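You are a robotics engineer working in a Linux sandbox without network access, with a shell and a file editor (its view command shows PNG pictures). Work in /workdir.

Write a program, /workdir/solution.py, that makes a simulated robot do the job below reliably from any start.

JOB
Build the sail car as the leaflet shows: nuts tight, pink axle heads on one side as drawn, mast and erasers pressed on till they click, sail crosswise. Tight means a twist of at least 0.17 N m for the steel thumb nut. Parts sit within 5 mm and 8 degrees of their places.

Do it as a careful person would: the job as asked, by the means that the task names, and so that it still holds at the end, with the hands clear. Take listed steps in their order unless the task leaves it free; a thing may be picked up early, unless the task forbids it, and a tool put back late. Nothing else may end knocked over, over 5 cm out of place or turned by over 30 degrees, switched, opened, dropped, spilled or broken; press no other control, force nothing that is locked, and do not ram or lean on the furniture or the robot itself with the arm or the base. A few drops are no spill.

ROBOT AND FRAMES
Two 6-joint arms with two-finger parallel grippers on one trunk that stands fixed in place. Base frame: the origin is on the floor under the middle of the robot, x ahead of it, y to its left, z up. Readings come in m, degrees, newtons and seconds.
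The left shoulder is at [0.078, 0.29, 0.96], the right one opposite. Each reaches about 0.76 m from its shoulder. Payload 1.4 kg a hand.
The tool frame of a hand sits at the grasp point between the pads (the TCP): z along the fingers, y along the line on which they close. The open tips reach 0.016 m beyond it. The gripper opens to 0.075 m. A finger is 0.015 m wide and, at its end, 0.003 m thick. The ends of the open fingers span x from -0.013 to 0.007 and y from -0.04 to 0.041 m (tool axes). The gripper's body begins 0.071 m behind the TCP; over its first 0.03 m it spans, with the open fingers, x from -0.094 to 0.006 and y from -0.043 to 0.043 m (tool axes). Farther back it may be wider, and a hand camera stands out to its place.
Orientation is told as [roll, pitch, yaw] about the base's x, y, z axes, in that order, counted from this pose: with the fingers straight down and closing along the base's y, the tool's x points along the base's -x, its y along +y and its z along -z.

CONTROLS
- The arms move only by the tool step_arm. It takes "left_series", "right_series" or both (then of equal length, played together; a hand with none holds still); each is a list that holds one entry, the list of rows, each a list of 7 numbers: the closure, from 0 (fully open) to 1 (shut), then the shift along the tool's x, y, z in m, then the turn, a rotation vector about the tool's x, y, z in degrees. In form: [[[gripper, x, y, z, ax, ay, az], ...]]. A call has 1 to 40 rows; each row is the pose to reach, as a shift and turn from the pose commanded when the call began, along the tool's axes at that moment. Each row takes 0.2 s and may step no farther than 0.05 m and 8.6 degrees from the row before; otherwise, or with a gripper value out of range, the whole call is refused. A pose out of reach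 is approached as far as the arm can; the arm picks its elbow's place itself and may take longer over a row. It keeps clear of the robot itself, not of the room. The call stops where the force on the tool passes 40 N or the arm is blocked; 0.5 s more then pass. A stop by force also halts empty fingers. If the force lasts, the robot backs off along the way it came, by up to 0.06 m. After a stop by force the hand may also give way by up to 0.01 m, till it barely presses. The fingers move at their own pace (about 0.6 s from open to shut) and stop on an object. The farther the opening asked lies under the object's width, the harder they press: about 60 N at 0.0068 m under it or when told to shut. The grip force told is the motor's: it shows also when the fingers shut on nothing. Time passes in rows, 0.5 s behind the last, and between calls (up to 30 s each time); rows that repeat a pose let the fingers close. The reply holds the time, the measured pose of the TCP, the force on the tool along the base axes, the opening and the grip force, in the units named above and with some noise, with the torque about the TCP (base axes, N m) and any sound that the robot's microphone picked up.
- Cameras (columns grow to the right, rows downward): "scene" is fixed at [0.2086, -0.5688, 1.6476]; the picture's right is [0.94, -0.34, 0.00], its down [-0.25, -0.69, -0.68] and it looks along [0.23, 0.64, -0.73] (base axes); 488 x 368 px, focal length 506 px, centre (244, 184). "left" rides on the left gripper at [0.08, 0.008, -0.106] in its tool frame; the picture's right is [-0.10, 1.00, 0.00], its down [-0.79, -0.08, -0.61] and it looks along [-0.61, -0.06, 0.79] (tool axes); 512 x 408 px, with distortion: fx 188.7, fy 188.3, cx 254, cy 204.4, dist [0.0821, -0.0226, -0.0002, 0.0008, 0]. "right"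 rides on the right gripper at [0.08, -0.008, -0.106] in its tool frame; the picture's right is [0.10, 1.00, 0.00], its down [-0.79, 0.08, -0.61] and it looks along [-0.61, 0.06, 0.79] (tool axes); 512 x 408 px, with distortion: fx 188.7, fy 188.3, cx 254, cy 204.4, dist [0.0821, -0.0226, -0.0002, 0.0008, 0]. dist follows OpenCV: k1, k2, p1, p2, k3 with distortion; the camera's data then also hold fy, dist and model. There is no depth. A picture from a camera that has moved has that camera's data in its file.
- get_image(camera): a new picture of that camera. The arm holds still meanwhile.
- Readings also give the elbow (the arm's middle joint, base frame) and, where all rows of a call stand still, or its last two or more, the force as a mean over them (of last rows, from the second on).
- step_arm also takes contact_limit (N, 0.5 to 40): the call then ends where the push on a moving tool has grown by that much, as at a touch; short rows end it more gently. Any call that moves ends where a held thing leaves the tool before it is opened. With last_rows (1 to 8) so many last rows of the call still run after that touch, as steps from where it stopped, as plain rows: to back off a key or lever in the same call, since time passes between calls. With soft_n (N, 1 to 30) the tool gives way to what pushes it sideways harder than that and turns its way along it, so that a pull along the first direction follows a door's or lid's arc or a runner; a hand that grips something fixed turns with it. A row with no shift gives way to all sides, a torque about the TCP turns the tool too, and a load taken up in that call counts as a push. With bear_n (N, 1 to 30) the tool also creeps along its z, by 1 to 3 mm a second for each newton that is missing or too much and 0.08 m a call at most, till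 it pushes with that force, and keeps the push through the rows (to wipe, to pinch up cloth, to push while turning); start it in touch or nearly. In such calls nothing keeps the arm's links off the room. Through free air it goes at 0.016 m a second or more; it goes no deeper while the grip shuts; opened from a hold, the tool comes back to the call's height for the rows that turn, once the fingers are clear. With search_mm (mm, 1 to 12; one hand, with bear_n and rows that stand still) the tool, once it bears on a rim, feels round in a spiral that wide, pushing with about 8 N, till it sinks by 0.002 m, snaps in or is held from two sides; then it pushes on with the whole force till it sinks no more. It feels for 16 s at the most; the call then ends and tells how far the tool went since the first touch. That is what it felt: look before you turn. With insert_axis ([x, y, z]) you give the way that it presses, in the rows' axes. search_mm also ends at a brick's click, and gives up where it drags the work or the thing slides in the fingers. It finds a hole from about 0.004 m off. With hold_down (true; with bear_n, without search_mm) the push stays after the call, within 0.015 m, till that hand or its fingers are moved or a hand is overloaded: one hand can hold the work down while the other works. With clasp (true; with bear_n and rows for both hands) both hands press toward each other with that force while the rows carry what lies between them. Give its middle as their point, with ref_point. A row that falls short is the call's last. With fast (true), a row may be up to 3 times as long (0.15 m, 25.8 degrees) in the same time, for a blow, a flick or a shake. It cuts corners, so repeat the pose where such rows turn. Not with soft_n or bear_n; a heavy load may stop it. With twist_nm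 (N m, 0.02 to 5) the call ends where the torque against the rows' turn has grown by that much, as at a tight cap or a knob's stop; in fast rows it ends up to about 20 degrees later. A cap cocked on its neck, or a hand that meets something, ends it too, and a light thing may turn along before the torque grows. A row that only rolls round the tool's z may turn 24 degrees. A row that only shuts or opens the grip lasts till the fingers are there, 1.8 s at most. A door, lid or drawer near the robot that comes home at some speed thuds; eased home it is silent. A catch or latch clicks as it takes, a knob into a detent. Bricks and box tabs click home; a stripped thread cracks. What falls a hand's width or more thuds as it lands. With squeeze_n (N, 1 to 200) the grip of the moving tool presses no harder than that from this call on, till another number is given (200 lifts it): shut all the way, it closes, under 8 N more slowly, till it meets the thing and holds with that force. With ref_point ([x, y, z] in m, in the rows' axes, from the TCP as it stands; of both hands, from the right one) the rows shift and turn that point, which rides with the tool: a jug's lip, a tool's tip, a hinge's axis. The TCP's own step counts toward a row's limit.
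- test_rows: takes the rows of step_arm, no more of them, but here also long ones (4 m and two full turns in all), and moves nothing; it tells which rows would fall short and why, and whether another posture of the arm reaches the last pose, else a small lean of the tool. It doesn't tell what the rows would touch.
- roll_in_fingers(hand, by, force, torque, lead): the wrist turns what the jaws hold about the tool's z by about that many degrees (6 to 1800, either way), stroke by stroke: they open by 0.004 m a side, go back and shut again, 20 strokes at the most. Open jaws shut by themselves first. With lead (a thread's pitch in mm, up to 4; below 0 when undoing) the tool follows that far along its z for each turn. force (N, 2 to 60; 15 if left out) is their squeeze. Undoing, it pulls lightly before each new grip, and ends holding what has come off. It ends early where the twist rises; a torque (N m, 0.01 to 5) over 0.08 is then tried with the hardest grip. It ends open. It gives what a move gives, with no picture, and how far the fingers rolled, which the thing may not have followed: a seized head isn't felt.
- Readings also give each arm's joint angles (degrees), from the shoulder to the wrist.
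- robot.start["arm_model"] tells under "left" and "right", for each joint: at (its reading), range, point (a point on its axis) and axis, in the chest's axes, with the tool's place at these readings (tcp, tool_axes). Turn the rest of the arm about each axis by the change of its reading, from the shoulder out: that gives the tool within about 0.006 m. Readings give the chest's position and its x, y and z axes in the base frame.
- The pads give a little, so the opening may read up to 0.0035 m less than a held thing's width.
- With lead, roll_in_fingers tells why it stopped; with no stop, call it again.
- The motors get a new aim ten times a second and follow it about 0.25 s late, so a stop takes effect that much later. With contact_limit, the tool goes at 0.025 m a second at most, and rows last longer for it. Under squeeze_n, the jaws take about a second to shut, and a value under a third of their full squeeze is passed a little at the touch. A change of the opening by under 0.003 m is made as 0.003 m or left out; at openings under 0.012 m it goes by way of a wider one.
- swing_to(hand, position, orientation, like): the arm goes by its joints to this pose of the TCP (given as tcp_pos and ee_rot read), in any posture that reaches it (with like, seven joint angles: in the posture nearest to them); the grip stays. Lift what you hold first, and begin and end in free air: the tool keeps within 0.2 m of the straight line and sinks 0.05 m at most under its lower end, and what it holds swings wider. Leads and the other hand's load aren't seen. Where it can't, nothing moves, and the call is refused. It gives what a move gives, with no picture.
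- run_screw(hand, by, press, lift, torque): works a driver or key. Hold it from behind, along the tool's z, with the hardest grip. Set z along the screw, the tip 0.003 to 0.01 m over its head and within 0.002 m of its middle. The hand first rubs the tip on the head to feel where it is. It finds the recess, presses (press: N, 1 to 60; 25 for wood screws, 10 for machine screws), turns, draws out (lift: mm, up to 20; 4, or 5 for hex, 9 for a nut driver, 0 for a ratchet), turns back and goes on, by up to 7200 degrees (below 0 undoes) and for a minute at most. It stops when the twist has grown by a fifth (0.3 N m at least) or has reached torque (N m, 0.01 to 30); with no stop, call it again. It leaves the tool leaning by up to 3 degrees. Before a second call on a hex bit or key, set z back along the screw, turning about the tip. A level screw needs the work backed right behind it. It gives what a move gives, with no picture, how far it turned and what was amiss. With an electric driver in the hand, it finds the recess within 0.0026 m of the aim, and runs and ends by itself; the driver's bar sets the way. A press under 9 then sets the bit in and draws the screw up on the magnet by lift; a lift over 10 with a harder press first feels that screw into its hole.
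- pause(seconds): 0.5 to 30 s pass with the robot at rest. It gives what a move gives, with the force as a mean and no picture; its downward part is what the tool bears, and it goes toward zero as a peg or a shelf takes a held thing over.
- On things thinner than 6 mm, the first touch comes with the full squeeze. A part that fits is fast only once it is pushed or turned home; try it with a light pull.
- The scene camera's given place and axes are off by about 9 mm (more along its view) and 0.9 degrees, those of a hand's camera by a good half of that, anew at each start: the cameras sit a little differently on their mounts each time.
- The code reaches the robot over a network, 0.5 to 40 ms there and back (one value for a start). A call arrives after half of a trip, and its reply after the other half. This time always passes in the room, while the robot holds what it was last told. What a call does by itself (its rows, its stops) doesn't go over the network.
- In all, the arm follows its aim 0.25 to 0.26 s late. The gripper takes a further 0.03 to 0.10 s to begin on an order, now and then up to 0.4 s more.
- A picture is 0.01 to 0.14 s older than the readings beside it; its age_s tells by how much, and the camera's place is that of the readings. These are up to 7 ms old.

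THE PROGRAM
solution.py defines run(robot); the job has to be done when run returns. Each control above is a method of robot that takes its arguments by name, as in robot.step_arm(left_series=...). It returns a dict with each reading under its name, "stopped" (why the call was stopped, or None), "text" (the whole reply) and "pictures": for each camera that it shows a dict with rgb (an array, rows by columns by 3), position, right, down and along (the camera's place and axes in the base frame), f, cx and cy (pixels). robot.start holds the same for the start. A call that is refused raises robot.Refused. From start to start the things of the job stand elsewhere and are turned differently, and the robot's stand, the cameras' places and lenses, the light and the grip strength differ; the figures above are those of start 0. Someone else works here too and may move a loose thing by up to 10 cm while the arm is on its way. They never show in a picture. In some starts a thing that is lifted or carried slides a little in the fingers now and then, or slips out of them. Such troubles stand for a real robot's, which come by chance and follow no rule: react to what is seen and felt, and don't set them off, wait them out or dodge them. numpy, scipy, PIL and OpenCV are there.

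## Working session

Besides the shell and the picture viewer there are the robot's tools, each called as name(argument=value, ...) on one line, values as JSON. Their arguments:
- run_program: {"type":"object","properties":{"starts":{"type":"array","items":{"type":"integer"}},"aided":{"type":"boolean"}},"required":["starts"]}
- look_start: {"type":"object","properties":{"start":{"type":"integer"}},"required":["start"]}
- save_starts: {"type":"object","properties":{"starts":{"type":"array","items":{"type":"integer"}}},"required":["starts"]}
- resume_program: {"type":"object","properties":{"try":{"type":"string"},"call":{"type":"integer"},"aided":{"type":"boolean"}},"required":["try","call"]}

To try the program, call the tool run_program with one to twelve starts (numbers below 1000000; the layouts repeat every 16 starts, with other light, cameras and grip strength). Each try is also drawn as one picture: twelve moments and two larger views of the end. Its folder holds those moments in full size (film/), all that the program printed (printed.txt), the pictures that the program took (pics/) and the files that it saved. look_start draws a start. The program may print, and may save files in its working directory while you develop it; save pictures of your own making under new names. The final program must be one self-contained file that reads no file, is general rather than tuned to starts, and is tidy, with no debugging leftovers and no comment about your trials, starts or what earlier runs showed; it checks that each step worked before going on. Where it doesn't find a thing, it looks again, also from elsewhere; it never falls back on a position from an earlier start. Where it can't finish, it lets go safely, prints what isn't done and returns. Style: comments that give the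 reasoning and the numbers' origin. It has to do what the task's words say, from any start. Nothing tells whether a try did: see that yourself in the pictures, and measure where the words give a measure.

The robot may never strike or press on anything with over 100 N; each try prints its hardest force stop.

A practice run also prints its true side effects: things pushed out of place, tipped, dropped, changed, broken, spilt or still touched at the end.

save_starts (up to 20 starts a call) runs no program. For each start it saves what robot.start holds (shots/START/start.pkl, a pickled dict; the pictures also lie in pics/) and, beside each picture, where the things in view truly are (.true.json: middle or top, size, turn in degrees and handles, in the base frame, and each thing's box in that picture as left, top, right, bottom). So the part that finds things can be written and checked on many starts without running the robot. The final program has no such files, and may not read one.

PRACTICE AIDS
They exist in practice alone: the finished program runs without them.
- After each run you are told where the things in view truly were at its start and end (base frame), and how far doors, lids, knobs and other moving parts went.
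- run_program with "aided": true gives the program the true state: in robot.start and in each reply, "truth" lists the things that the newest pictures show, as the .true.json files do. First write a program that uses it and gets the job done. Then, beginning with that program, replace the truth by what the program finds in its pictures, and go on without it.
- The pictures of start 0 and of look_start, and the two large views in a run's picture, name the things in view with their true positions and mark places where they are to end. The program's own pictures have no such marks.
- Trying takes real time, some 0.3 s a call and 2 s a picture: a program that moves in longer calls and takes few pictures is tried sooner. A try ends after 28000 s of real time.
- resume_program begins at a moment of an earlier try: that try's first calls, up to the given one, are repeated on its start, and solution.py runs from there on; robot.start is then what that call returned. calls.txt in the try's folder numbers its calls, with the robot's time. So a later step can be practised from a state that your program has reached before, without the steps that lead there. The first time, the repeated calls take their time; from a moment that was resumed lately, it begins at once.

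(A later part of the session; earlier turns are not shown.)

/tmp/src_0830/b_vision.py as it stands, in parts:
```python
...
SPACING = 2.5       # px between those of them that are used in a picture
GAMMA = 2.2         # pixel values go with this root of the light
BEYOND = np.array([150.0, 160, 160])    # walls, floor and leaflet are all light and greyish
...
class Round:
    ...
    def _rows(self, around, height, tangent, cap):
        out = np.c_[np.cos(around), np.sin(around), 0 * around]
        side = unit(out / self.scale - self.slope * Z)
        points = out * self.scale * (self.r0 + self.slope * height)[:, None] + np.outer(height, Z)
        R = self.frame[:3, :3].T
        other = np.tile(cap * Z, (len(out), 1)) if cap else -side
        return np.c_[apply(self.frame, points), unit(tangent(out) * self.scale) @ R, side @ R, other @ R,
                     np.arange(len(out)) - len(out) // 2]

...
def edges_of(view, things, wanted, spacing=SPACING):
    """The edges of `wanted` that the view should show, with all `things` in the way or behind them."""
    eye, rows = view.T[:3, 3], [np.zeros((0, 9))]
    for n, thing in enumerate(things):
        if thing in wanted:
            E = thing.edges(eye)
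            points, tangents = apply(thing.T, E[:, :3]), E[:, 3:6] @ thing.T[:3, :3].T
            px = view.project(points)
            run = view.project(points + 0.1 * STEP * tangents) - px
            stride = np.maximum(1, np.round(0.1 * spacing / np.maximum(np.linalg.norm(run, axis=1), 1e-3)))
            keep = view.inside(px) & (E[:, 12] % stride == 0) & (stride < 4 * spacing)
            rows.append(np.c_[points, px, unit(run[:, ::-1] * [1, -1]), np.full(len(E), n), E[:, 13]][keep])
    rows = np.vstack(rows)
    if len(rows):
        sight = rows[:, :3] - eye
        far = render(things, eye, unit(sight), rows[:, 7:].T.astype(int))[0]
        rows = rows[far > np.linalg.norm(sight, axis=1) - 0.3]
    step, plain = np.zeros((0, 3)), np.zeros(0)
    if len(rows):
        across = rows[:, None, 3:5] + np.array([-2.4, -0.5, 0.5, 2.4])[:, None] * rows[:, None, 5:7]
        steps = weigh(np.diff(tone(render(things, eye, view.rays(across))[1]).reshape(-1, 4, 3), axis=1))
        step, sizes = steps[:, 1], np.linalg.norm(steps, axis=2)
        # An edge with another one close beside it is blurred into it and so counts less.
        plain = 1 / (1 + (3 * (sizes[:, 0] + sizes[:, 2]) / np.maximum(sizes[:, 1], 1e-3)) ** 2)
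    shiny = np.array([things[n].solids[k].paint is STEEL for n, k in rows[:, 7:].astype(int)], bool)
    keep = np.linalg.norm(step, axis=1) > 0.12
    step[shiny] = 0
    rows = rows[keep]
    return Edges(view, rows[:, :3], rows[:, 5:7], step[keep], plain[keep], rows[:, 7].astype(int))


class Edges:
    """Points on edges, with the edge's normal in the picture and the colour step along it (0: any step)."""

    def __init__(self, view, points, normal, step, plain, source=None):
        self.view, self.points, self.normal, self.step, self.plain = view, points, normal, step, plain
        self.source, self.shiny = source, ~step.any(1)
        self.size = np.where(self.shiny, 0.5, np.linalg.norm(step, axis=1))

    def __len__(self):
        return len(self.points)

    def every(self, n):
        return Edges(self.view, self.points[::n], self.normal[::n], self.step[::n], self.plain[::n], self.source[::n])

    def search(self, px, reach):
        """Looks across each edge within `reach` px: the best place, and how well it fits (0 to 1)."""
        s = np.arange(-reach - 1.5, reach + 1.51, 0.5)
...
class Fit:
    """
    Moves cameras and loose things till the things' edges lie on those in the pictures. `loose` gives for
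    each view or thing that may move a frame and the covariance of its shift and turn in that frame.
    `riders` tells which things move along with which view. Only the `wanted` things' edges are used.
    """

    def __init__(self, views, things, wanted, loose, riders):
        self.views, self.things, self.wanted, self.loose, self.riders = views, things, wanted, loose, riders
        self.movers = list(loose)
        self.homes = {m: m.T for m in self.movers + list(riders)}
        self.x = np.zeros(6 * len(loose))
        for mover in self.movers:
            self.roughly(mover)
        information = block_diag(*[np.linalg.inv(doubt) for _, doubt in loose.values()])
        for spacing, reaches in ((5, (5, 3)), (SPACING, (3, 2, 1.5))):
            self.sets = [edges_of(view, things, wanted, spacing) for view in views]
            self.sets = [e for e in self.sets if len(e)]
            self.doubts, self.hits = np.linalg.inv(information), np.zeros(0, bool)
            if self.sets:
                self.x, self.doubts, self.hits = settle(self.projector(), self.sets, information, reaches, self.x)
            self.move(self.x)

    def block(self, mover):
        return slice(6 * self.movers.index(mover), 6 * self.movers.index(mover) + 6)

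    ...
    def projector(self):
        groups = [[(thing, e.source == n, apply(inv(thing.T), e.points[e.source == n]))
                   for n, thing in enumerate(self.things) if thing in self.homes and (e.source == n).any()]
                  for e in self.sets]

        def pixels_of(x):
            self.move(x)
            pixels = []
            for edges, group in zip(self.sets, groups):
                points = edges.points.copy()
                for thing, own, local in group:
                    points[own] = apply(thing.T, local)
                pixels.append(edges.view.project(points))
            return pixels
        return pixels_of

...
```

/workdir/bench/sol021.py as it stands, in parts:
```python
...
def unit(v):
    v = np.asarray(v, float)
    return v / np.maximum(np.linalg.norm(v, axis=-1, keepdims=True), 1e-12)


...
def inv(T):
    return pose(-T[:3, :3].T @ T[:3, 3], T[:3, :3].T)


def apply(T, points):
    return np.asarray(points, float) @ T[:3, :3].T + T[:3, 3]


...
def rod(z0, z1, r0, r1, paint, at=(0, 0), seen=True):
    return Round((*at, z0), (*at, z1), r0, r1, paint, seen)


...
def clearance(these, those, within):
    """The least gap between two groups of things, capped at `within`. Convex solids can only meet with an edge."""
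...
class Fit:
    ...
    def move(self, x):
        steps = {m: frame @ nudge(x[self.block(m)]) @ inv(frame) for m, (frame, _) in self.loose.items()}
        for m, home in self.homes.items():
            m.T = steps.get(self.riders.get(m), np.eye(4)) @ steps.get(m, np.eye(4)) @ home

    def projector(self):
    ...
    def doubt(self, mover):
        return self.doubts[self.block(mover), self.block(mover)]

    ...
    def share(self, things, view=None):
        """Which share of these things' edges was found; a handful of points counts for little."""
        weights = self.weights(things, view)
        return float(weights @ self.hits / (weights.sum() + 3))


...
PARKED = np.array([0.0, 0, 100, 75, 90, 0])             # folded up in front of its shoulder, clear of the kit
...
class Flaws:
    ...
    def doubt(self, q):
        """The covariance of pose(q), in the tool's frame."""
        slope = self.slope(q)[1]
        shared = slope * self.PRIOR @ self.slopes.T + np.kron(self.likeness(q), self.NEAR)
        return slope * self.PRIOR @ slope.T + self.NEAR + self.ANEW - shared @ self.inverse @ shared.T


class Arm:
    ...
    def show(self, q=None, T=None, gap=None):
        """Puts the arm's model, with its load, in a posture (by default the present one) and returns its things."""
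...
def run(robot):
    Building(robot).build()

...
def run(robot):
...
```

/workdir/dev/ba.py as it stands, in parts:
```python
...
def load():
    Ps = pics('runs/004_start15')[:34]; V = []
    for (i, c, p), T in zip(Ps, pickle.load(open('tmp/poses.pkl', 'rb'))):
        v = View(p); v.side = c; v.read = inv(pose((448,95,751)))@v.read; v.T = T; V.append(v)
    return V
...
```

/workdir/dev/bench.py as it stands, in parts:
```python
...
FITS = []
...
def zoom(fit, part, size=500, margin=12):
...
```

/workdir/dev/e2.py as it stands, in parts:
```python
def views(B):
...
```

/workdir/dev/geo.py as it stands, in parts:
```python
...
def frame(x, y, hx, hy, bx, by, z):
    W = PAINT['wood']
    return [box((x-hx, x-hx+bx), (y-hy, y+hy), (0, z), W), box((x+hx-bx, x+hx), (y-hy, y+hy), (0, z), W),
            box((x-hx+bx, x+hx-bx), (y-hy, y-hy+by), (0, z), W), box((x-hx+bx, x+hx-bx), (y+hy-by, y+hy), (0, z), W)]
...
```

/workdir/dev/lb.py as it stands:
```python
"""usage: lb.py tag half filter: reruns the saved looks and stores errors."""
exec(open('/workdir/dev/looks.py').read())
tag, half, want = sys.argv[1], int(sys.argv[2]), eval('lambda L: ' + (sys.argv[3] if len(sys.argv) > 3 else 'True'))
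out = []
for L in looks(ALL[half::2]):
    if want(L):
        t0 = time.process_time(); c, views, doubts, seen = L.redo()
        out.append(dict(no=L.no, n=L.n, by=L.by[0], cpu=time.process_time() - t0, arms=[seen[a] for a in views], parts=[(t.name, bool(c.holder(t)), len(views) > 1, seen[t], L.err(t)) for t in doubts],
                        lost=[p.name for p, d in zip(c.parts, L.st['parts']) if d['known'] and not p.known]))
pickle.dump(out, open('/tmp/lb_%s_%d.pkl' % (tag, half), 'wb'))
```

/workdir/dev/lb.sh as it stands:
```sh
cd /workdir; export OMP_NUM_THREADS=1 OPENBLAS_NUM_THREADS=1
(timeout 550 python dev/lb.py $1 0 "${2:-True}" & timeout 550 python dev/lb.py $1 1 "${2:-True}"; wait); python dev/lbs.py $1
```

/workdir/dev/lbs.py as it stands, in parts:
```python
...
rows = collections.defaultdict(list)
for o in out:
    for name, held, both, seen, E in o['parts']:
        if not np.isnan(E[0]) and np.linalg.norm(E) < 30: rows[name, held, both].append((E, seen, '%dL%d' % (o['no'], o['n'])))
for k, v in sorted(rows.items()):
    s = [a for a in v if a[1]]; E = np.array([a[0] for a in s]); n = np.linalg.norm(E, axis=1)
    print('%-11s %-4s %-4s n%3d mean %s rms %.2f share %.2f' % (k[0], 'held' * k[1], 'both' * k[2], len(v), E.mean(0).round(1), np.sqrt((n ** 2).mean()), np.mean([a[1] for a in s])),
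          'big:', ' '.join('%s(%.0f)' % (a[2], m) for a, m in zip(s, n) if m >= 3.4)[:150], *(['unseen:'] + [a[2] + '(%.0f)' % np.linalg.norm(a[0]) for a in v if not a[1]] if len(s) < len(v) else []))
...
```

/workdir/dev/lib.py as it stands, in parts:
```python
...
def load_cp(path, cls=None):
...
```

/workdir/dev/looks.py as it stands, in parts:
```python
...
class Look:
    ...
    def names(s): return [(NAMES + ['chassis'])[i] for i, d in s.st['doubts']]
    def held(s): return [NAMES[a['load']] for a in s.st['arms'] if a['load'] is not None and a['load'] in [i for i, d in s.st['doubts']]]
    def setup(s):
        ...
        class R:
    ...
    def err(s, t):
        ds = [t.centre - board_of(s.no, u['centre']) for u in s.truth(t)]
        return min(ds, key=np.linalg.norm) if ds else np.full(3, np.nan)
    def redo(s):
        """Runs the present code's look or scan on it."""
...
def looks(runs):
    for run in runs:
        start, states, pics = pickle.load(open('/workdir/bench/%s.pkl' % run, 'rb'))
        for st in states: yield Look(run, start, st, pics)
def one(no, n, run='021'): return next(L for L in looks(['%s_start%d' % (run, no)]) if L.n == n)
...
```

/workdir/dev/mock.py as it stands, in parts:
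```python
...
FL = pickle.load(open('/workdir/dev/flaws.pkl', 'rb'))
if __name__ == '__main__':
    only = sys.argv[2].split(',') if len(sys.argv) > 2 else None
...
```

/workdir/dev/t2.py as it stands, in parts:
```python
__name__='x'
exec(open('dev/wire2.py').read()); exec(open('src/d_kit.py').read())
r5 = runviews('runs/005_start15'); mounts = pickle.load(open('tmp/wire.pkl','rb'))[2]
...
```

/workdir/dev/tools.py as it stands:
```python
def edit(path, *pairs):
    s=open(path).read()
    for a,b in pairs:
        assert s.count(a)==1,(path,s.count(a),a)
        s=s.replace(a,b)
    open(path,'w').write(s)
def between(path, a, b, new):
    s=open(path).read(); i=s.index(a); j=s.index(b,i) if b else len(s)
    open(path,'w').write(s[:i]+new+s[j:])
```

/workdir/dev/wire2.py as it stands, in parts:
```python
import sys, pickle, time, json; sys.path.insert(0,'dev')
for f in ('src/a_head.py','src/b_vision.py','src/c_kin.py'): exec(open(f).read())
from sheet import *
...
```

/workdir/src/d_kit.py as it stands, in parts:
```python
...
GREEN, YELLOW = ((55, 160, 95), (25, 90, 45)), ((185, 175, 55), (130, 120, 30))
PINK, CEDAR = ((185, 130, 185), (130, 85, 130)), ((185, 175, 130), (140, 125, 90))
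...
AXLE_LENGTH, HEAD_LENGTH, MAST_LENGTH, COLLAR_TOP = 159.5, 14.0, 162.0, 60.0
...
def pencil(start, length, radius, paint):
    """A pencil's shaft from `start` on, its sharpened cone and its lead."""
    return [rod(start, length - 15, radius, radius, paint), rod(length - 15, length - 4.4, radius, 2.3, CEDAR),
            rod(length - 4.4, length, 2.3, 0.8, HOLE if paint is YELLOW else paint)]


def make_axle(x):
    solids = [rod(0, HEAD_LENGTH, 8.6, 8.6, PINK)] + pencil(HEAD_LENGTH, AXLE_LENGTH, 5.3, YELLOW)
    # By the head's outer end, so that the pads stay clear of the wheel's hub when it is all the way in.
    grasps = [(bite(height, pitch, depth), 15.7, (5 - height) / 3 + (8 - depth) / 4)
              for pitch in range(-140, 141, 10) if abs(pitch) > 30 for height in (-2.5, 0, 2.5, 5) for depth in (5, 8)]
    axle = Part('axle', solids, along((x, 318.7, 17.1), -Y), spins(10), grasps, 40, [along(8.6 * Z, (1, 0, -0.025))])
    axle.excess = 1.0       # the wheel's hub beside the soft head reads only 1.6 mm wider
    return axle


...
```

```bash
cd /workdir; cp -r src /tmp/src021; python - <<'E'
exec(open('dev/tools.py').read())
edit('src/b_vision.py',
("""        other = np.tile(cap * Z, (len(out), 1)) if cap else -side
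        return np.c_[apply(self.frame, points), unit(tangent(out) * self.scale) @ R, side @ R, other @ R,
                     np.arange(len(out)) - len(out) // 2]""",
"""        return np.c_[apply(self.frame, points), unit(tangent(out) * self.scale) @ R, side @ R,
                     np.tile(cap * R[2], (len(out), 1)), np.arange(len(out)) - len(out) // 2]"""),
("eye, rows = view.T[:3, 3], [np.zeros((0, 9))]", "eye, rows = view.T[:3, 3], [np.zeros((0, 12))]"),
("rows.append(np.c_[points, px, unit(run[:, ::-1] * [1, -1]), np.full(len(E), n), E[:, 13]][keep])",
 "rows.append(np.c_[points, px, unit(run[:, ::-1] * [1, -1]), np.full(len(E), n), E[:, 13], E[:, 6:9] + E[:, 9:12]][keep])"),
("rows[:, 7:].T.astype(int))[0]", "rows[:, 7:9].T.astype(int))[0]"),
("for n, k in rows[:, 7:].astype(int)], bool)", "for n, k in rows[:, 7:9].astype(int)], bool)"),
("plain[keep], rows[:, 7].astype(int))", "plain[keep], rows[:, 7].astype(int), rows[:, 9:])"),
('''    """Points on edges, with the edge's normal in the picture and the colour step along it (0: any step)."""

    def __init__(self, view, points, normal, step, plain, source=None):
        self.view, self.points, self.normal, self.step, self.plain = view, points, normal, step, plain
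        self.source, self.shiny = source, ~step.any(1)''',
'''    """
    Points on edges, with the edge's normal in the picture and the colour step along it (0: any step).
    source: the number of each point's thing. outward: the way out of its solid, in the thing's frame.
    """

    def __init__(self, view, points, normal, step, plain, source=None, outward=None):
        self.view, self.points, self.normal, self.step, self.plain = view, points, normal, step, plain
        self.source, self.outward, self.shiny = source, outward, ~step.any(1)'''),
("self.step[::n], self.plain[::n], self.source[::n])", "self.step[::n], self.plain[::n])"),
('''    `riders` tells which things move along with which view. Only the `wanted` things' edges are used.
''','''    `riders` tells which things move along with which view. Only the `wanted` things' edges are used.
    Blur and shading make a thing look thicker or thinner by half a pixel. For a pencil that would pass for 7 mm
    of distance; so each mover has a seventh number, by which it swells.
'''),
("self.x = np.zeros(6 * len(loose))", "self.x = np.zeros(7 * len(loose))"),
("information = block_diag(*[np.linalg.inv(doubt) for _, doubt in loose.values()])", "information = np.linalg.inv(block_diag(*[block_diag(doubt, SWELL ** 2) for _, doubt in loose.values()]))"),
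("return slice(6 * self.movers.index(mover), 6 * self.movers.index(mover) + 6)", "return slice(7 * self.movers.index(mover), 7 * self.movers.index(mover) + 6)"),
("groups = [[(thing, e.source == n, apply(inv(thing.T), e.points[e.source == n]))", "groups = [[(thing, e.source == n, apply(inv(thing.T), e.points[e.source == n]), e.outward[e.source == n])"),
("""            pixels = []
""", """            pixels, swells = [], dict(zip(self.movers, x[6::7]))
"""),
("""                for thing, own, local in group:
                    points[own] = apply(thing.T, local)""", """                for thing, own, local, outward in group:
                    points[own] = apply(thing.T, local + swells.get(thing, 0) * outward)"""),
("GAMMA = 2.2 ", "SWELL = 0.4         # mm by which a thing may look thicker or thinner than it is\nGAMMA = 2.2 "),
)
edit('dev/lb.py', ("seen[t], L.err(t)) for t in doubts],", "seen[t], L.err(t), FITS[0].x[FITS[0].block(t).stop]) for t in doubts],"))
edit('dev/lbs.py', ("for name, held, both, seen, E in o['parts']:", "for name, held, both, seen, E, sw in o['parts']:"), ("(o['no'], o['n'])))\nfor", "(o['no'], o['n']), sw))\nfor"),
 ("share %.2f' % (k[0]", "share %.2f swell %.2f±%.2f' % (k[0]"), ("np.mean([a[1] for a in s])),", "np.mean([a[1] for a in s]), np.mean([a[3] for a in s]), np.std([a[3] for a in s])),"))
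E
bash dev/lb.sh sw
```

```text
axle                  n 69 mean [-0.5 -0.9  0.4] rms 2.84 share 0.69 swell -0.02±0.18 big: 48L74(5) 53L64(14) 53L68(14)
axle        held      n 23 mean [-0.6  0.5  0.4] rms 2.94 share 0.75 swell -0.21±0.15 big: 53L70(5) 53L72(6) 53L74(6) 53L76(6) 53L78(6)
axle        held both n 18 mean [ 0.2 -0.3  0.4] rms 1.38 share 0.87 swell -0.34±0.24 big: 
chassis               n 64 mean [ 0.4 -0.2  0.2] rms 0.66 share 0.69 swell -0.07±0.06 big:  unseen: 48L54(1) 48L62(1) 50L56(1) 50L63(0) 53L59(0) 56L60(0) 62L47(1) 62L54(1) 49L61(0) 54L48(1) 54L55(1) 57L54(1) 63L46(0) 63L53(1)
deck                  n 20 mean [-0.  -0.   0.3] rms 0.70 share 0.82 swell 0.13±0.24 big: 
deck        held      n 10 mean [-0.1  0.  -0.2] rms 0.96 share 0.80 swell -0.07±0.13 big: 
hub eraser            n 33 mean [ 0.  -0.1  0.2] rms 0.65 share 0.77 swell -0.02±0.11 big: 
hub eraser  held      n 20 mean [-0.  -1.1  0.1] rms 2.06 share 0.60 swell 0.25±0.09 big: 48L84(6) unseen: 54L65(2)
mast                  n 18 mean [-0.1 -0.   0.3] rms 0.85 share 0.83 swell 0.04±0.09 big: 
mast             both n  5 mean [-0.1 -0.2  0.4] rms 1.03 share 0.84 swell -0.06±0.06 big: 
mast        held      n  4 mean [-0.3  0.4 -0.2] rms 0.93 share 0.81 swell 0.10±0.10 big: 
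mast eraser           n 22 mean [-0.3 -0.   0.3] rms 1.05 share 0.85 swell 0.16±0.17 big: 
mast eraser held      n 12 mean [-0.6 -0.3 -0.3] rms 2.04 share 0.60 swell 0.06±0.24 big: 57L26(4) unseen: 48L101(2) 56L99(4) 57L92(1)
mast eraser held both n  2 mean [-0.3 -1.2  0. ] rms 1.60 share 0.60 swell 0.18±0.10 big: 
nut                   n106 mean [ 0.  -0.1  0. ] rms 1.49 share 0.80 swell 0.04±0.09 big: 52L24(10) 52L26(5) 52L30(6) 52L31(5) 52L38(4)
nut         held      n 35 mean [ 0.6 -0.4  0.7] rms 3.80 share 0.78 swell 0.01±0.12 big: 52L28(5) 52L33(6) 52L35(6) 52L40(5) 52L42(6) 52L44(7) 52L46(6) 52L48(6) 52L50(9) 52L52(8)
sail                  n 16 mean [ 0.1 -0.5  0.3] rms 1.11 share 0.84 swell 0.04±0.09 big: 
sail        held      n  5 mean [-0.4 -1.1  0.4] rms 1.63 share 0.90 swell -0.09±0.03 big:  unseen: 48L96(1) 57L84(2) 63L83(1)
sail        held both n  3 mean [-0.8 -0.8  0.1] rms 1.59 share 0.83 swell 0.00±0.02 big: 
wheel                 n 95 mean [-0.   0.   0.3] rms 1.59 share 0.68 swell -0.02±0.07 big: 48L34(8) 53L66(4)
wheel            both n 18 mean [0.7 0.5 0.1] rms 1.60 share 0.70 swell -0.06±0.12 big:  unseen: 50L67(2)
wheel       held      n 37 mean [ 0.4 -0.  -1.1] rms 1.92 share 0.59 swell 0.01±0.07 big: 48L30(4) 56L30(4) 62L42(4)
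arm shares [0.58 0.65 0.74 0.8  0.84] cpu 0.25 lost []
low: 48L98 0.00 56L101 0.00 52L21 0.48 57L86 0.00 63L57 0.51
```

```bash
cd /workdir; python - <<'E'
exec(open('dev/tools.py').read())
edit('src/d_kit.py', ("solids = [rod(0, HEAD_LENGTH, 8.6, 8.6, PINK)] + pencil(HEAD_LENGTH, AXLE_LENGTH, 5.3, YELLOW)",
 "solids = [rod(0, HEAD_LENGTH, 8.5, 8.5, PINK), rod(-1.3, 0, 7, 7, PINK)] + pencil(HEAD_LENGTH, AXLE_LENGTH, 5.1, YELLOW)"))
E
cat > /tmp/b5.py <<'E'
exec(open('/workdir/dev/looks.py').read())
def over(fit, z=1.3):
    v=fit.views[0]; e=fit.sets[0]; px=fit.projector()(fit.x)[0]
    im=cv2.resize(v.rgb.astype(np.uint8),None,fx=z,fy=z,interpolation=cv2.INTER_CUBIC)
    for p,h in zip(px,fit.hits): 
        q=np.rint((p+.5)*z-.5).astype(int).clip(0,np.array(im.shape[1::-1])-1); im[q[1],q[0]]=(255,255,0) if h else (255,0,0)
    return im[...,::-1]
if __name__=='__main__':
  ims=[]
  for no,n in ((48,34),(61,4),(52,21),(63,57)):
    L=one(no,n); c,views,doubts,seen=L.redo()
    print(no,n,L.by,[(t.name,round(seen[t],2),L.err(t).round(1)) for t in doubts],[round(seen[a],2) for a in views],[ (f.share(list(doubts)[:1]),f.x.round(1)) for f in FITS], [p.name for p in c.parts if not p.known])
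    a=list(views)[0]; print('  doubt', np.sqrt(np.diag(2*L.setup()[0].arms[c.arms.index(a)].flaws.doubt(a.q))).round(2))
    L.redo(); ims.append(over(FITS[0]))
  cv2.imwrite('/tmp/v.png',np.vstack([np.hstack(ims[:2]),np.hstack(ims[2:])]))
E
timeout 200 python /tmp/b5.py
```

```text
48 34 ['take', 'carry', 'bring'] [('wheel', 0.56, array([0. , 0.5, 0.5]))] [0.78] [(0.5645080442887321, array([ 0.7, -1.4,  1.4,  0.1,  0.2,  0.1,  0. ,  0. ,  0.5,  0. , -0. , -0. ,  0.9, -0. ])), (0.7438452380962701, array([-0.1, -0.1,  0.2,  0. ,  0.1,  0. ,  0. , -7.8,  0.3, -0.7,  0.8,  0. , -0.9, -0. ]))] []
  doubt [1.25 1.23 1.21 0.22 0.21 0.19]
61 4 ['peer', 'seek', 'attempt'] [] [0.79] [(0.0, array([-0.1,  0.7,  1. , -0.2,  0.1, -0.1,  0. ]))] ['deck', 'nut']
  doubt [2.45 1.88 1.98 0.33 0.47 0.21]
52 21 ['check_hold', 'bring', 'hook_in'] [('nut', 0.83, array([ 3.3, -0.4, -0.3])), ('chassis', np.float64(0.42), array([ 0.5, -0.4,  0.2]))] [0.48] [(0.8266970998421452, array([-0.4, -2.7, -0.7,  0.4, -0.1,  0.3,  0. ,  2.8, -0.1,  1.6, -0. , -1. ,  0. ,  0.1, -0.2, -0.2,  0. , -0. , -0. , -0.1, -0.3]))] []
  doubt [1.68 1.76 1.39 0.22 0.25 0.2 ]
63 57 ['confirm', 'fit_axle', 'attempt'] [('axle', 0.67, array([1. , 0.4, 0.1]))] [0.51] [(0.6739841871620188, array([ 0.9, -0. ,  0.6,  0. ,  0.1,  0.1,  0. , -0.2, -2. , -0.1, -0. ,  0. ,  0.1, -0.2])), (0.824065795715873, array([ 0.1,  0. ,  0.1,  0. ,  0. ,  0. ,  0. , -0.4, -0.6, -0.2, -0.1,  0. ,  0.1,  0.1]))] []
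  doubt [1.05 1.09 1.08 0.2  0.19 0.19]
```

View /tmp/v.png

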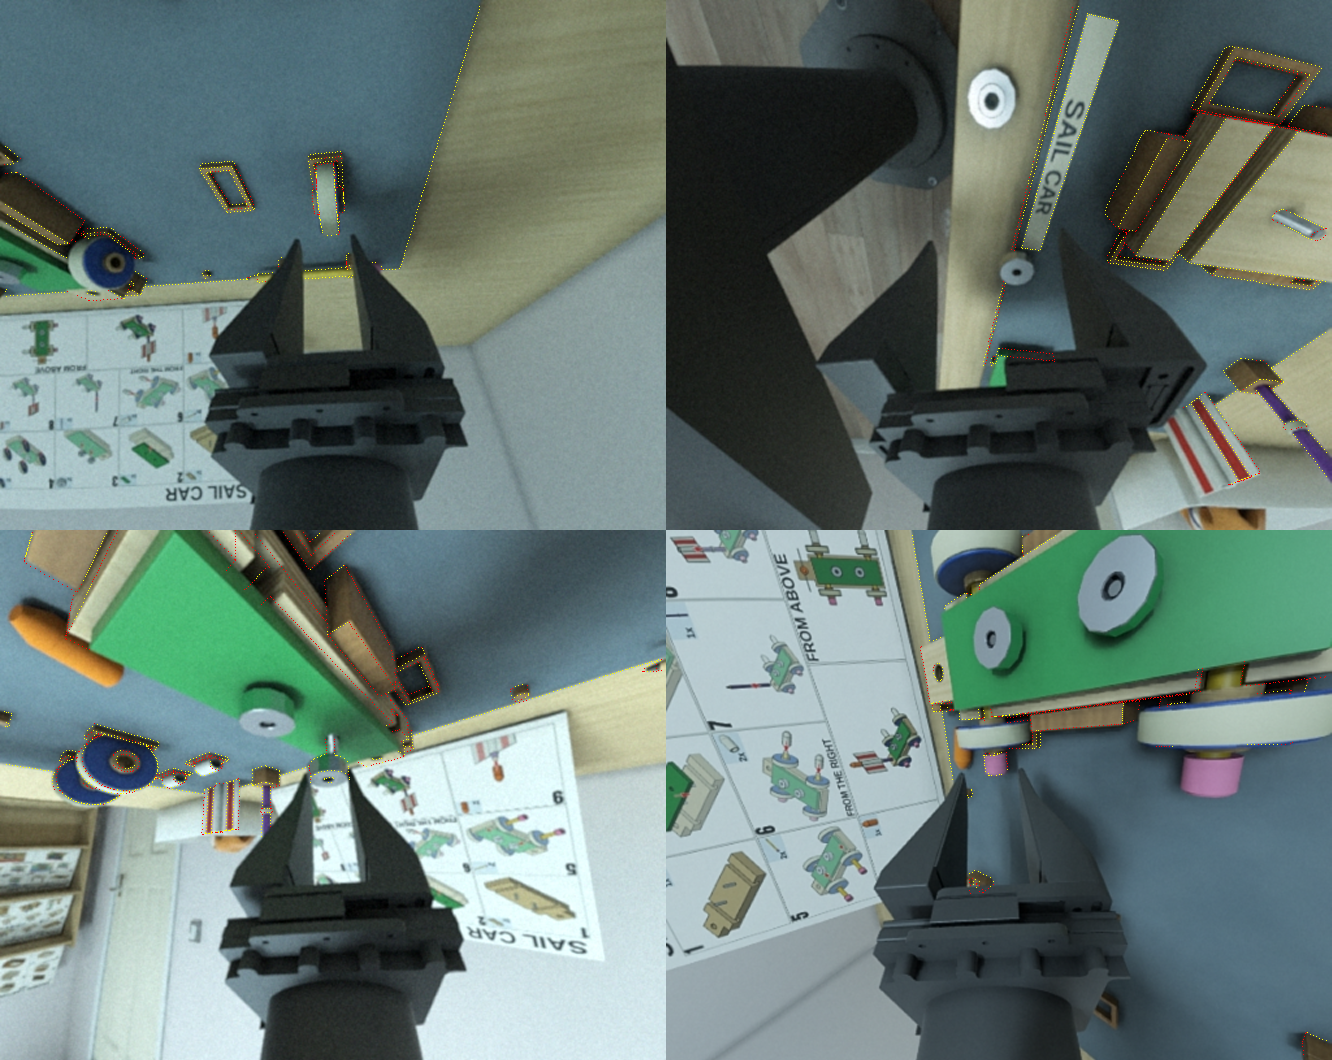

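```bash
cd /workdir; cat > /tmp/b6.py <<'E'
exec(open('/workdir/dev/looks.py').read())
ims=[]
import sys
sel=eval(sys.argv[1])
for no,n in sel:
    L=one(no,n); c,views,doubts,seen=L.redo(); L.redo(); f=FITS[0]; f.move(f.x)
    part=list(doubts)[0]; print(no,n,part.name,L.by[0],f.share([part]),L.err(part).round(1))
    ims.append(zoom(f,part,330,8))
while len(ims)%4: ims.append(0*ims[0])
cv2.imwrite('/tmp/v.png',np.vstack([np.hstack(ims[i:i+4]) for i in range(0,len(ims),4)]))
E
python - <<'E'
exec(open('/workdir/dev/looks.py').read())
for L in looks(['021_start48']):
    print(L.n,L.by[0],L.names()[:1],'H'*bool(L.held()),end='; ')
E
timeout 200 python /tmp/b6.py "[(48,28),(48,30),(48,32),(48,34),(48,36),(48,38),(48,46),(56,30)]"
```

```text
1 survey [] ; 2 survey [] ; 3 peer [] ; 4 peer [] ; 5 peer [] ; 6 take ['deck'] ; 8 check_hold ['deck'] H; 10 confirm ['deck'] ; 11 take ['nut'] ; 12 check_hold ['nut'] H; 14 confirm ['nut'] ; 15 screw_down ['nut'] ; 16 screw_down ['nut'] ; 17 confirm ['nut'] ; 18 take ['nut'] ; 19 check_hold ['nut'] H; 20 confirm ['nut'] ; 21 screw_down ['nut'] ; 22 screw_down ['nut'] ; 23 confirm ['nut'] ; 24 take ['mast eraser'] ; 25 check_hold ['mast eraser'] H; 27 leave ['mast eraser'] ; 28 take ['wheel'] ; 30 check_hold ['wheel'] H; 32 confirm ['wheel'] ; 34 take ['wheel'] ; 36 check_hold ['wheel'] H; 38 confirm ['wheel'] ; 40 take ['wheel'] ; 42 check_hold ['wheel'] H; 44 check_hold ['wheel'] H; 46 confirm ['wheel'] ; 48 take ['wheel'] ; 49 check_hold ['wheel'] H; 51 confirm ['wheel'] ; 53 take ['axle'] ; 54 check_hold ['axle'] H; 55 take ['wheel'] ; 57 check_hold ['axle'] H; 59 confirm ['axle'] ; 61 take ['axle'] ; 62 check_hold ['axle'] H; 64 take ['wheel'] ; 66 check_hold ['axle'] H; 68 confirm ['axle'] ; 70 take ['hub eraser'] ; 72 check_hold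 ['hub eraser'] H; 74 take ['axle'] ; 76 confirm ['axle'] ; 78 confirm ['hub eraser'] ; 79 take ['hub eraser'] ; 80 take ['hub eraser'] ; 82 check_hold ['hub eraser'] H; 84 check_hold ['hub eraser'] H; 85 take ['axle'] ; 87 confirm ['axle'] ; 89 confirm ['hub eraser'] ; 90 take ['mast'] ; 91 check_hold ['mast'] H; 92 confirm ['mast'] ; 93 take ['sail'] ; 94 leave ['sail'] ; 95 take ['sail'] ; 96 check_hold ['sail'] H; 98 check_hold ['sail'] H; 99 confirm ['sail'] ; 100 take ['mast eraser'] ; 101 check_hold ['mast eraser'] H; 103 confirm ['mast eraser'] ; 48 28 wheel take 0.6277021115846945 [0.4 0.2 0.5]
48 30 wheel check_hold 0.6051560364991125 [-0.2 -0.3 -3.8]
48 32 wheel confirm 0.6682274682889834 [0.3 0.3 0.9]
48 34 wheel take 0.5645080442887321 [0.  0.5 0.5]
48 36 wheel check_hold 0.5758269956863311 [0.3 0.5 0.1]
48 38 wheel confirm 0.5840534574634157 [-1.   0.3  1.1]
48 46 wheel confirm 0.6353548552415625 [-0.8  0.4  1.9]
56 30 wheel check_hold 0.5453206113180068 [ 1.   0.3 -4.1]
```

View /tmp/v.png

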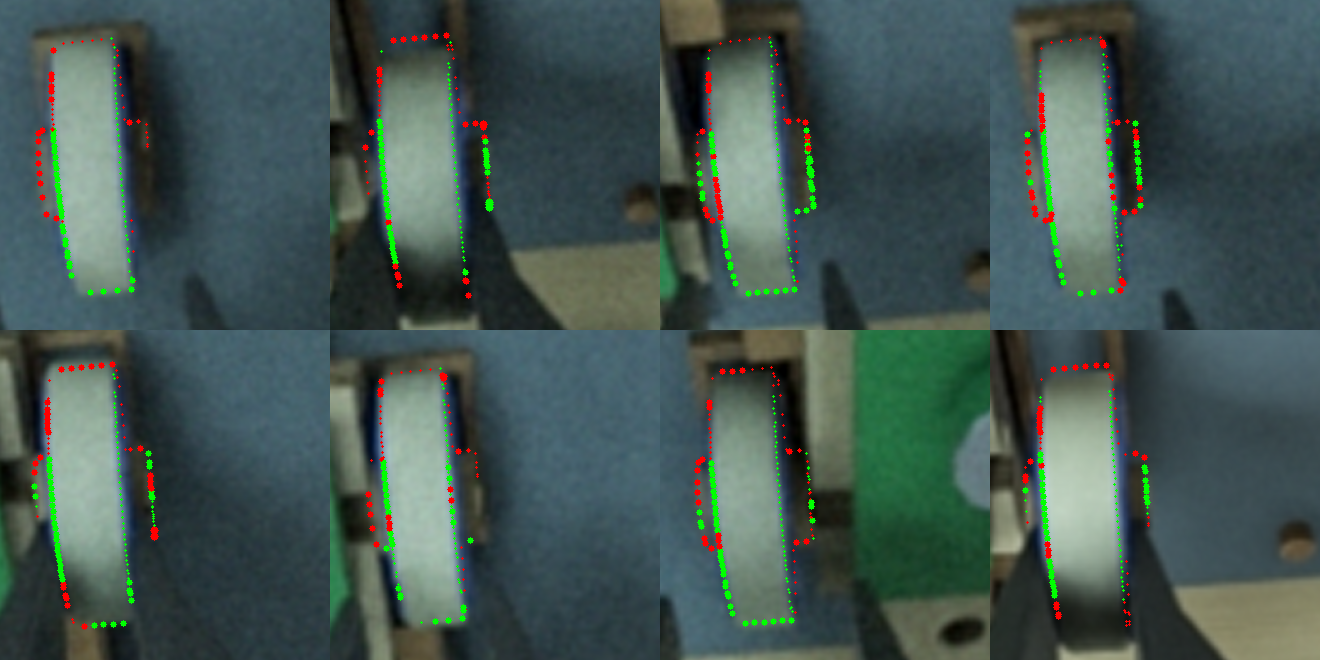

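```bash
cd /workdir; for s in 48 49 50 54 56 57 62 63; do grep -A7 "TAKE hub" runs/021_start$s/dbg.txt | grep "TAKE hub\|home\|grip\|said" | awk '/TAKE/{if(l)print l; l=$0; sub(/.*TAKE hub eraser/,"",l); sub(/dst.* g /,"g",l); sub(/ q .*/,"",l); h=""; n=0} /home/{h=$0; sub(/.*home/,"",h); sub(/\] \[.*/,"]",h)} /grip|said/{if(!n){x=$0; sub(/.*gap/,"gap",x); l=l h " " substr(x,1,30); n=1}} END{print l}' | sed "s/^/$s /"; done
```

```text
48  right cost 11.1 z src [-0.    0.77 -0.64] g[11.5  0.  25.5] [ 0.5  0.6 -0.2] gap 13.0
48  right cost 12.1 z src [-0.    0.5  -0.87] g[-12.   0.  20.] [-0.7  0.3 -1.8] gap 23.4
48  right cost 13.3 z src [-0.    0.77 -0.64] g[13.   0.  25.8] [-0.1  0.  -0.1] gap 13.3
49  right cost 11.8 z src [-0.    0.64 -0.77] g[-11.2   0.   17.7] [ 1.   0.1 -0.2] gap 23.4
49  right cost 12.6 z src [ 0.    0.64 -0.77] g[12.5  0.  24.2] [-0.4 -0.1  0.5] gap 13.5
49  right cost 11.4 z src [-0.    0.5  -0.87] g[-12.   0.  20.] [-0.4  0.5 -1.1] gap 23.7
49  right cost 13.5 z src [-0.    0.5  -0.87] g[13.   0.  22.8] [-0.7  0.3 -1. ] #467 t682 c41    said ['stoppe
49  right cost 12.9 z src [-0.    0.71 -0.71] g[12.1  0.  24.9] [0.7 2.4 1.3] gap 13.3
49  right cost 10.0 z src [ 0.64  0.02 -0.77] g[10.6  0.  24.9] [ 0.4 -0.6  0.3] gap 13.8
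50  right cost 11.1 z src [-0.    0.77 -0.64] g[11.5  0.  25.5] [ 0.1  0.9 -0.1] gap 13.5
54  right cost 11.1 z src [-0.    0.77 -0.64] g[11.5  0.  25.5] [ 0.9  0.3 -0.6] gap 13.2
54  right cost 8.9 z src [ 0.18  0.   -0.98] g[10.   0.  25.3] [0.3 0.1 0.3] gap 13.9
56  right cost 8.9 z src [-0.    0.64 -0.77] g[-11.2   0.   17.7] [-0.4  0.5 -2.8] gap 23.5
56  right cost 11.0 z src [-0.    0.5  -0.87] g[-12.   0.  20.] [-0.2  0.3  0.3] gap 23.5
56  right cost 12.9 z src [-0.    0.34 -0.94] g[-12.3   0.   21.4] [0.6 0.3 0.6] gap 13.3
56  right cost 10.6 z src [-0.    0.5  -0.87] g[-12.   0.  20.] [-0.3  0.5  0.2] gap 23.5
56  right cost 13.1 z src [-0.01  0.5  -0.87] g[13.   0.  22.8] [ 0.1  0.7 -0.9] gap 13.1
57  right cost 11.4 z src [-0.    0.77 -0.64] g[11.5  0.  25.5] [-0.4  0.8  0.1] gap 13.3
57  right cost 11.7 z src [-0.    0.5  -0.87] g[-12.   0.  20.] [ 0.  -0.2 -0.8] gap 23.5
57  right cost 13.3 z src [-0.    0.5  -0.87] g[13.   0.  22.8] [-0.9  0.6 -1. ] gap 13.3
62  right cost 11.0 z src [-0.    0.77 -0.64] g[11.5  0.  25.5] [-0.4 -0.7 -0.4] gap 13.3
62  right cost 13.1 z src [-0.    0.34 -0.94] g[13.   0.  22.3] [-0.2 -0.1 -0.9] gap 12.9
63  right cost 11.2 z src [-0.    0.77 -0.64] g[11.5  0.  25.5] [-0.9  0.3 -0.1] gap 13.3
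63  right cost 13.3 z src [-0.    0.17 -0.98] g[12.5  0.  20.9] [-0.3  0.7  0.4] #374 t554 c33    said ['stoppe
63  right cost 13.4 z src [-0.    0.5  -0.87] g[13.   0.  22.8] [-0.6 -0.5 -0.4] gap 13.3
```

```bash
cd /workdir; cat > /tmp/h1.py <<'E'
exec(open('/workdir/dev/lib.py').read())
c=load_cp('runs/021_start56/cp_10.pkl'); hub=c.hubs[1]; arm=c.right
keys=[(h,s*p,d) for s in (-1,1) for p in (*range(40,141,10),45,135) for h in (15,19) for d in (2.5,4,5.5)]
for g in ((11.5,0,25.5),(-12,0,20),(13,0,25.8),(-11.2,0,17.7),(12.5,0,24.2),(13,0,22.8),(12.1,0,24.9),(-12.3,0,21.4),(13,0,22.3),(12.5,0,20.9)):
    i=np.linalg.norm(hub.grasps[:,:3,3]-g,axis=1).argmin()
    T=max(hub.T@hub.likes@hub.grasps[i],key=lambda T:-T[2,2]); arm.show(PARKED,T,16.5)
    low=min(apply(f.T,f.wire)[:,2].min() for f in arm.fingers)
    print(g,keys[i],'lowest %.1f'%low,'clear %.1f'%clearance(arm.fingers,[c.board],5),'own',hub.costs[i], T[:3,2].round(2))
E
python /tmp/h1.py
```

```text
(11.5, 0, 25.5) (19, -40, 4) lowest 4.3 clear 1.1 own 0.5625 [-0.    0.77 -0.64]
(-12, 0, 20) (19, 60, 4) lowest 4.3 clear 1.1 own 0.5625 [-0.    0.5  -0.87]
(13, 0, 25.8) (19, -40, 2.5) lowest 5.8 clear 2.1 own 2.25 [-0.    0.77 -0.64]
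(-11.2, 0, 17.7) (19, 50, 4) lowest 4.3 clear 1.1 own 0.5625 [-0.    0.64 -0.77]
(12.5, 0, 24.2) (19, -50, 4) lowest 4.3 clear 1.1 own 0.5625 [-0.    0.64 -0.77]
(13, 0, 22.8) (19, -60, 4) lowest 4.3 clear 0.9 own 0.5625 [-0.    0.5  -0.87]
(12.1, 0, 24.9) (19, -45, 4) lowest 4.3 clear 1.0 own 0.5625 [-0.    0.71 -0.71]
(-12.3, 0, 21.4) (19, 70, 4) lowest 4.3 clear 1.1 own 0.5625 [-0.    0.34 -0.94]
(13, 0, 22.3) (19, -70, 4) lowest 4.3 clear 1.1 own 0.5625 [-0.    0.34 -0.94]
(12.5, 0, 20.9) (19, -80, 4) lowest 4.3 clear 1.0 own 0.5625 [-0.    0.17 -0.98]
```

```bash
cd /workdir; for s in 49 50 54 62; do n=$(grep -n "axle is no longer" runs/021_start$s/dbg.txt | head -1 | cut -d: -f1); echo "== $s"; awk -v n=$n 'NR>=n-1 && NR<=n+34' runs/021_start$s/dbg.txt | grep -v "home \|short \|TRUTH" | sed 's/ x\[[^]]*\]//g; s/ t[0-9]* c[0-9]*//; s/<attempt.*//; s/z src.* at / at /; s/ g \[.*//' | cut -c1-150 | head -22; done
```

```text
== 49
#485 hunt axle False 0.53
#485 !!! Trouble the axle is no longer where it was take<g<regrip<fit_hub
#486 === STEP 10 the front axle go 1
#488 L86 r 0.71 n1463 | hub eraser 0.41/0.42 t0.86 n40 p[  55.2 -104.2   25.4] z[-0.02 -1.    0.03] E[ 0 -3  0]
#488 L87 r 0.71 n1462 | hub eraser 0.42/0.00 t0.86 n42 p[  55.2 -104.2   25.4] z[-0.02 -1.    0.03] E[ 0 -3  0]
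#490 L88 l 0.80 n1267
#490 hunt axle True 0.95 [57.9 -3.9 26.1] [-0.03 -1.    0.01] True
#490 TAKE axle left cost 0.7  at [59.  75.6 26.2]
#492 L89 l 0.81 n768 | axle 0.57/0.57 t0.97 n27 p[59.1 75.7 26.4] z[-0.02 -1.    0.  ] E[0 0 0]
#492 L90 l 0.80 n768 | axle 0.58/0.00 t0.97 n31 p[59.1 75.7 26.4] z[-0.02 -1.    0.  ] E[0 0 0]
#499   grip left 0 40 gap 15.3
#499 TAKE wheel right cost 2.7  at [ 58.  -47.   25.5]
#501 L91 r 0.78 n1159 | wheel 0.60/0.60 t0.78 n74 p[ 58.2 -47.2  25.7] z[ 0.01 -1.   -0.01] E[0 1 1]
#501 L92 r 0.78 n1154 | wheel 0.55/0.00 t0.78 n44 p[ 58.2 -47.2  25.7] z[ 0.01 -1.   -0.01] E[0 1 1]
#505   grip right 0 20 gap 13.8
#507   grip right 26.0 gap 25.7
#510   grip left 33.7 gap 33.3
#512 L93 l 0.82 n762 | axle 0.78/0.78 t0.98 n25 p[59.2 74.8 26.3] z[-0.01 -1.    0.  ] E[0 0 0]
#513 checkpoint 10
#513 === STEP 12 the front hub eraser go 3
#513 TAKE hub eraser right cost 10.0  at [ 57.4 -61.9  26.2]
#516 L94 r 0.82 n1228 | hub eraser 0.09/0.42 t0.88 n6 p[ 66.  -46.1  39.1] z[-1.   -0.01  0.09] E[-15  74  33]
== 50
#395 hunt axle False 0.47
#395 !!! Trouble the axle is no longer where it was take<g<regrip<fit_hub
#396 === STEP 9 the rear axle go 1
#397 L77 r 0.75 n1064 | hub eraser 0.32/0.42 t0.89 n45 p[ -60.9 -102.3   23.2] z[-0.01 -1.    0.01] E[ 0 -1 -2]
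#397 L78 r 0.75 n1068 | hub eraser 0.34/0.00 t0.89 n45 p[ -60.9 -102.3   23.2] z[-0.01 -1.    0.01] E[ 0 -1 -2]
#399 L79 l 0.80 n1874
#399 hunt axle True 1.04 [-57.3  -1.4  25.9] [ 0.   -1.    0.02] True
#399 TAKE axle left cost 0.7  at [-56.8  77.   26.2]
#401 L80 l 0.87 n849 | axle 0.50/0.50 t0.99 n31 p[-58.2  78.2  26.5] z[ 0.01 -1.   -0.01] E[0 0 0]
#401 L81 l 0.86 n854 | axle 0.56/0.00 t0.99 n28 p[-58.2  78.2  26.5] z[ 0.01 -1.   -0.01] E[0 0 0]
#406   grip left 0 40 gap 15.7
#406 TAKE wheel right cost 0.3  at [-58.  -47.   25.5]
#408 L82 r 0.80 n2134 | wheel 0.53/0.53 t0.90 n94 p[-57.8 -47.7  25.6] z[ 0.01 -1.   -0.01] E[-1  0  0]
#408 L83 r 0.80 n2106 | wheel 0.50/0.00 t0.90 n69 p[-57.8 -47.7  25.6] z[ 0.01 -1.   -0.01] E[-1  0  0]
#417   grip right 0 20 gap 13.7
#419   grip right 31.0 gap 30.8
#422   grip left 33.7 gap 33.7
#424 L84 l 0.90 n883 | axle 0.55/0.55 t0.98 n30 p[-57.   76.   26.1] z[-0.01 -1.    0.  ] E[-1 -2  0]
#424 L85 l 0.90 n880 | axle 0.54/0.00 t0.98 n29 p[-57.   76.   26.1] z[-0.01 -1.    0.  ] E[-1 -2  0]
#425 checkpoint 9
#425 === STEP 11 the rear hub eraser go 1
#425 !!! NoWay no way to take the hub eraser to its place bring<approach<fit_hub
== 54
#356 hunt axle False 0.61
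#356 !!! Trouble the axle is no longer where it was take<g<regrip<fit_hub
#357 === STEP 9 the rear axle go 1
#359 L65 r 0.74 n1089 | hub eraser 0.31/0.00 t0.70 n45 p[ -58.4 -104.8   21.1] z[-0.01 -1.    0.01] E[ 0 -1 -1]
#359 L66 r 0.73 n1090 | hub eraser 0.52/0.52 t0.67 n35 p[ -59.3 -105.1   26.8] z[ 0.   -1.   -0.03] E[ 0 -2  4]
#361 L67 l 0.84 n1466
#361 hunt axle True 1.05 [-58.2  -3.2  25.7] [ 0.02 -1.    0.02] True
#361 TAKE axle left cost 0.7  at [-56.8  76.9  26.2]
#363 L68 l 0.88 n899 | axle 0.66/0.66 t0.98 n27 p[-60.5  76.4  26.4] z[ 0.03 -1.   -0.01] E[0 0 0]
#363 L69 l 0.88 n896 | axle 0.66/0.00 t0.98 n23 p[-60.5  76.4  26.4] z[ 0.03 -1.   -0.01] E[0 0 0]
#366   grip left 0 40 gap 15.6
#366 TAKE wheel right cost 0.3  at [-58.  -47.   25.5]
#368 L70 r 0.83 n2246 | wheel 0.60/0.60 t0.90 n105 p[-57.7 -47.3  25.7] z[ 0.02 -1.    0.  ] E[-1  0  0]
#368 L71 r 0.83 n2255 | wheel 0.53/0.00 t0.90 n85 p[-57.7 -47.3  25.7] z[ 0.02 -1.    0.  ] E[-1  0  0]
#375   grip right 0 20 gap 13.8
#377   grip right 26.0 gap 25.8
#380   grip left 33.7 gap 33.6
#382 L72 l 0.89 n924 | axle 0.28/0.42 t0.84 n27 p[-56.8  76.9  26.2] z[-0.02 -1.    0.  ] E[0 1 0]
#382 L73 l 0.89 n925 | axle 0.70/0.70 t0.98 n23 p[-58.7  73.7  25.5] z[ 0. -1.  0.] E[-1 -2  0]
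#382 !!! Trouble the axle has not stayed in its place confirm<fit_axle
#383 === STEP 9 the rear axle go 2
#383 TAKE axle left cost 2.2  at [-56.8  76.9  26.2]
== 62
#387 hunt axle False 0.44
#387 !!! Trouble the axle is no longer where it was take<g<regrip<fit_hub
#388 === STEP 10 the front axle go 1
#389 L74 r 0.70 n1249 | hub eraser 0.71/0.71 t0.69 n37 p[  56.3 -103.3   25.7] z[-0.02 -1.   -0.01] E[ 0 -1  1]
#389 L75 r 0.70 n1250 | hub eraser 0.80/0.00 t0.69 n36 p[  56.3 -103.3   25.7] z[-0.02 -1.   -0.01] E[ 0 -1  1]
#391 L76 l 0.84 n955
#391 hunt axle True 0.85 [58.  -2.9 26.2] [-0.01 -1.   -0.03] False
#391 !!! NoWay no place from which the left hand sees it watch<peer<seek<begun<approach<fit_axle
#393 L77 l 0.76 n1211
#393 hunt axle False 0.48
#395 L78 l 0.72 n672
#395 hunt axle False 0.00
#397 L79 l 0.86 n578
#397 hunt axle False 0.52
#399 L80 l 0.88 n1882
#399 hunt axle False 0.56
#401 L81 l 0.89 n1284
#401 hunt axle False 0.57
#403 !!! Trouble a pose was out of reach send<follow<travel<watch<peer<seek
#404 === STEP 10 the front axle go 2
#405 L82 r 0.70 n1249 | hub eraser 0.78/0.78 t0.73 n37 p[  55.7 -103.    26.3] z[-0.02 -1.   -0.01] E[ 0 -1  1]
#406 !!! NoWay it found no way there; nothing moved call<g<anchor<send<follow<travel
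```

```bash
cd /workdir; awk 'NR>=1' runs/021_start62/dbg.txt | sed -n '/^#401/,$p' | grep "said\|!!!\|STEP" | cut -c1-420 | head -14; python - <<'E'
exec(open('/workdir/dev/lib.py').read())
log=pickle.load(open('runs/021_start62/log.pkl','rb'))
for i in range(401,408):
    n,k,o=log[i]
    if n!='get_image': print(i,n,{a:(len(b[0]) if 'series' in a else np.round(b,3) if not isinstance(b,str) else b) for a,b in k.items()},o['left_tcp_pos'],o['left_joint angles'],o['right_tcp_pos'])
E
grep -l "out of reach" runs/*/dbg.txt | xargs grep -c "pose was out of reach"; sed -n 1,68p src/c_kin.py | grep -n "LOWEST\|HIGHEST\|ROOT\|UPPER" | head -5
```

```text
#402 t620 c53    said ['left hand out of reach, approached as far as the arm can: row 24 (row 24: the arm would meet the other arm; short by 0.021 m and 4.0 degrees)']
#403 t620 c53 !!! Trouble a pose was out of reach send<follow<travel<watch<peer<seek
#404 t620 c53 === STEP 10 the front axle go 2
#406 t622 c54    said ['right hand out of reach, approached as far as the arm can: row 2 (row 2: the arm would meet the other arm; short by 0.012 m and 7.0 degrees)']
#406 t622 c54 !!! NoWay it found no way there; nothing moved call<g<anchor<send<follow<travel
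#407 t622 c54    said ['right hand out of reach, approached as far as the arm can: row 1 (row 1: the arm would meet the other arm; short by 0.004 m and 1.0 degrees)']
#407 t622 c54 !!! NoWay it found no way there; nothing moved call<g<anchor<send<follow<travel
#408 t623 c54 !!! Trouble a pose was out of reach send<follow<travel<put_down<recover<attempt
#409 t623 c54 === STEP 10 the front axle go 3
#415 t635 c60    said ['left hand out of reach, approached as far as the arm can: row 8 (row 8: the arm would meet the other arm; short by 0.012 m and 1.0 degrees)', 'the right forearm leant on something, up to 4 N']
#416 t636 c60 !!! Trouble a pose was out of reach send<follow<travel<watch<peer<seek
#419 t638 c61    said ['right hand out of reach, approached as far as the arm can: row 4 (row 4: the arm would meet the other arm; short by 0.005 m and 5.0 degrees)']
#420 t638 c61 !!! Trouble a pose was out of reach send<follow<travel<put_down<recover<build
#423 t642 c61    said ['right hand out of reach, approached as far as the arm can: row 2 (row 2: the arm would meet the other arm; short by 0.007 m and 0.0 degrees)']
402 step_arm {'left_series': 25} [0.2986, -0.0249, 0.8866] [61.5, 15.0, 0.0, 113.7, 27.9, 94.4, -73.7] [0.4988, 0.0183, 0.7875]
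403 swing_to {'hand': 'left', 'position': array([ 0.3 , -0.03,  0.89]), 'orientation': array([  23.6,   -2.5, -134.8])} [0.299, -0.0246, 0.8868] [61.4, 14.9, 0.0, 113.7, 27.9, 94.4, -73.6] [0.4988, 0.0184, 0.7875]
406 step_arm {'right_series': 5} [0.299, -0.0246, 0.8867] [61.4, 14.9, 0.0, 113.7, 27.9, 94.4, -73.6] [0.4968, 0.0179, 0.7876]
407 step_arm {'right_series': 1} [0.299, -0.0246, 0.8867] [61.4, 14.9, 0.0, 113.7, 27.9, 94.4, -73.6] [0.4968, 0.0179, 0.7876]
runs/019_start16/dbg.txt:0
runs/019_start29/dbg.txt:0
runs/020_start40/dbg.txt:4
runs/020_start45/dbg.txt:1
runs/021_start62/dbg.txt:6
7:ROOT = np.array([60.0, 300.0, 0.0])     # the left arm's first joint, from the chest
8:SHOULDER, UPPER, FORE, WRIST, HAND = 20.0, 264.0, 252.24, 74.0, 166.5      # the links' lengths
11:LOWEST = np.array([-148.0, -88, 2, -88, 2, -118])
12:HIGHEST = np.array([173.0, 118, 175, 88, 178, 118])
33:    points = ROOT * [1, side, 1] + np.cumsum([0 * A[..., 0], SHOULDER * A[..., 0], UPPER * upper[..., 2],
```

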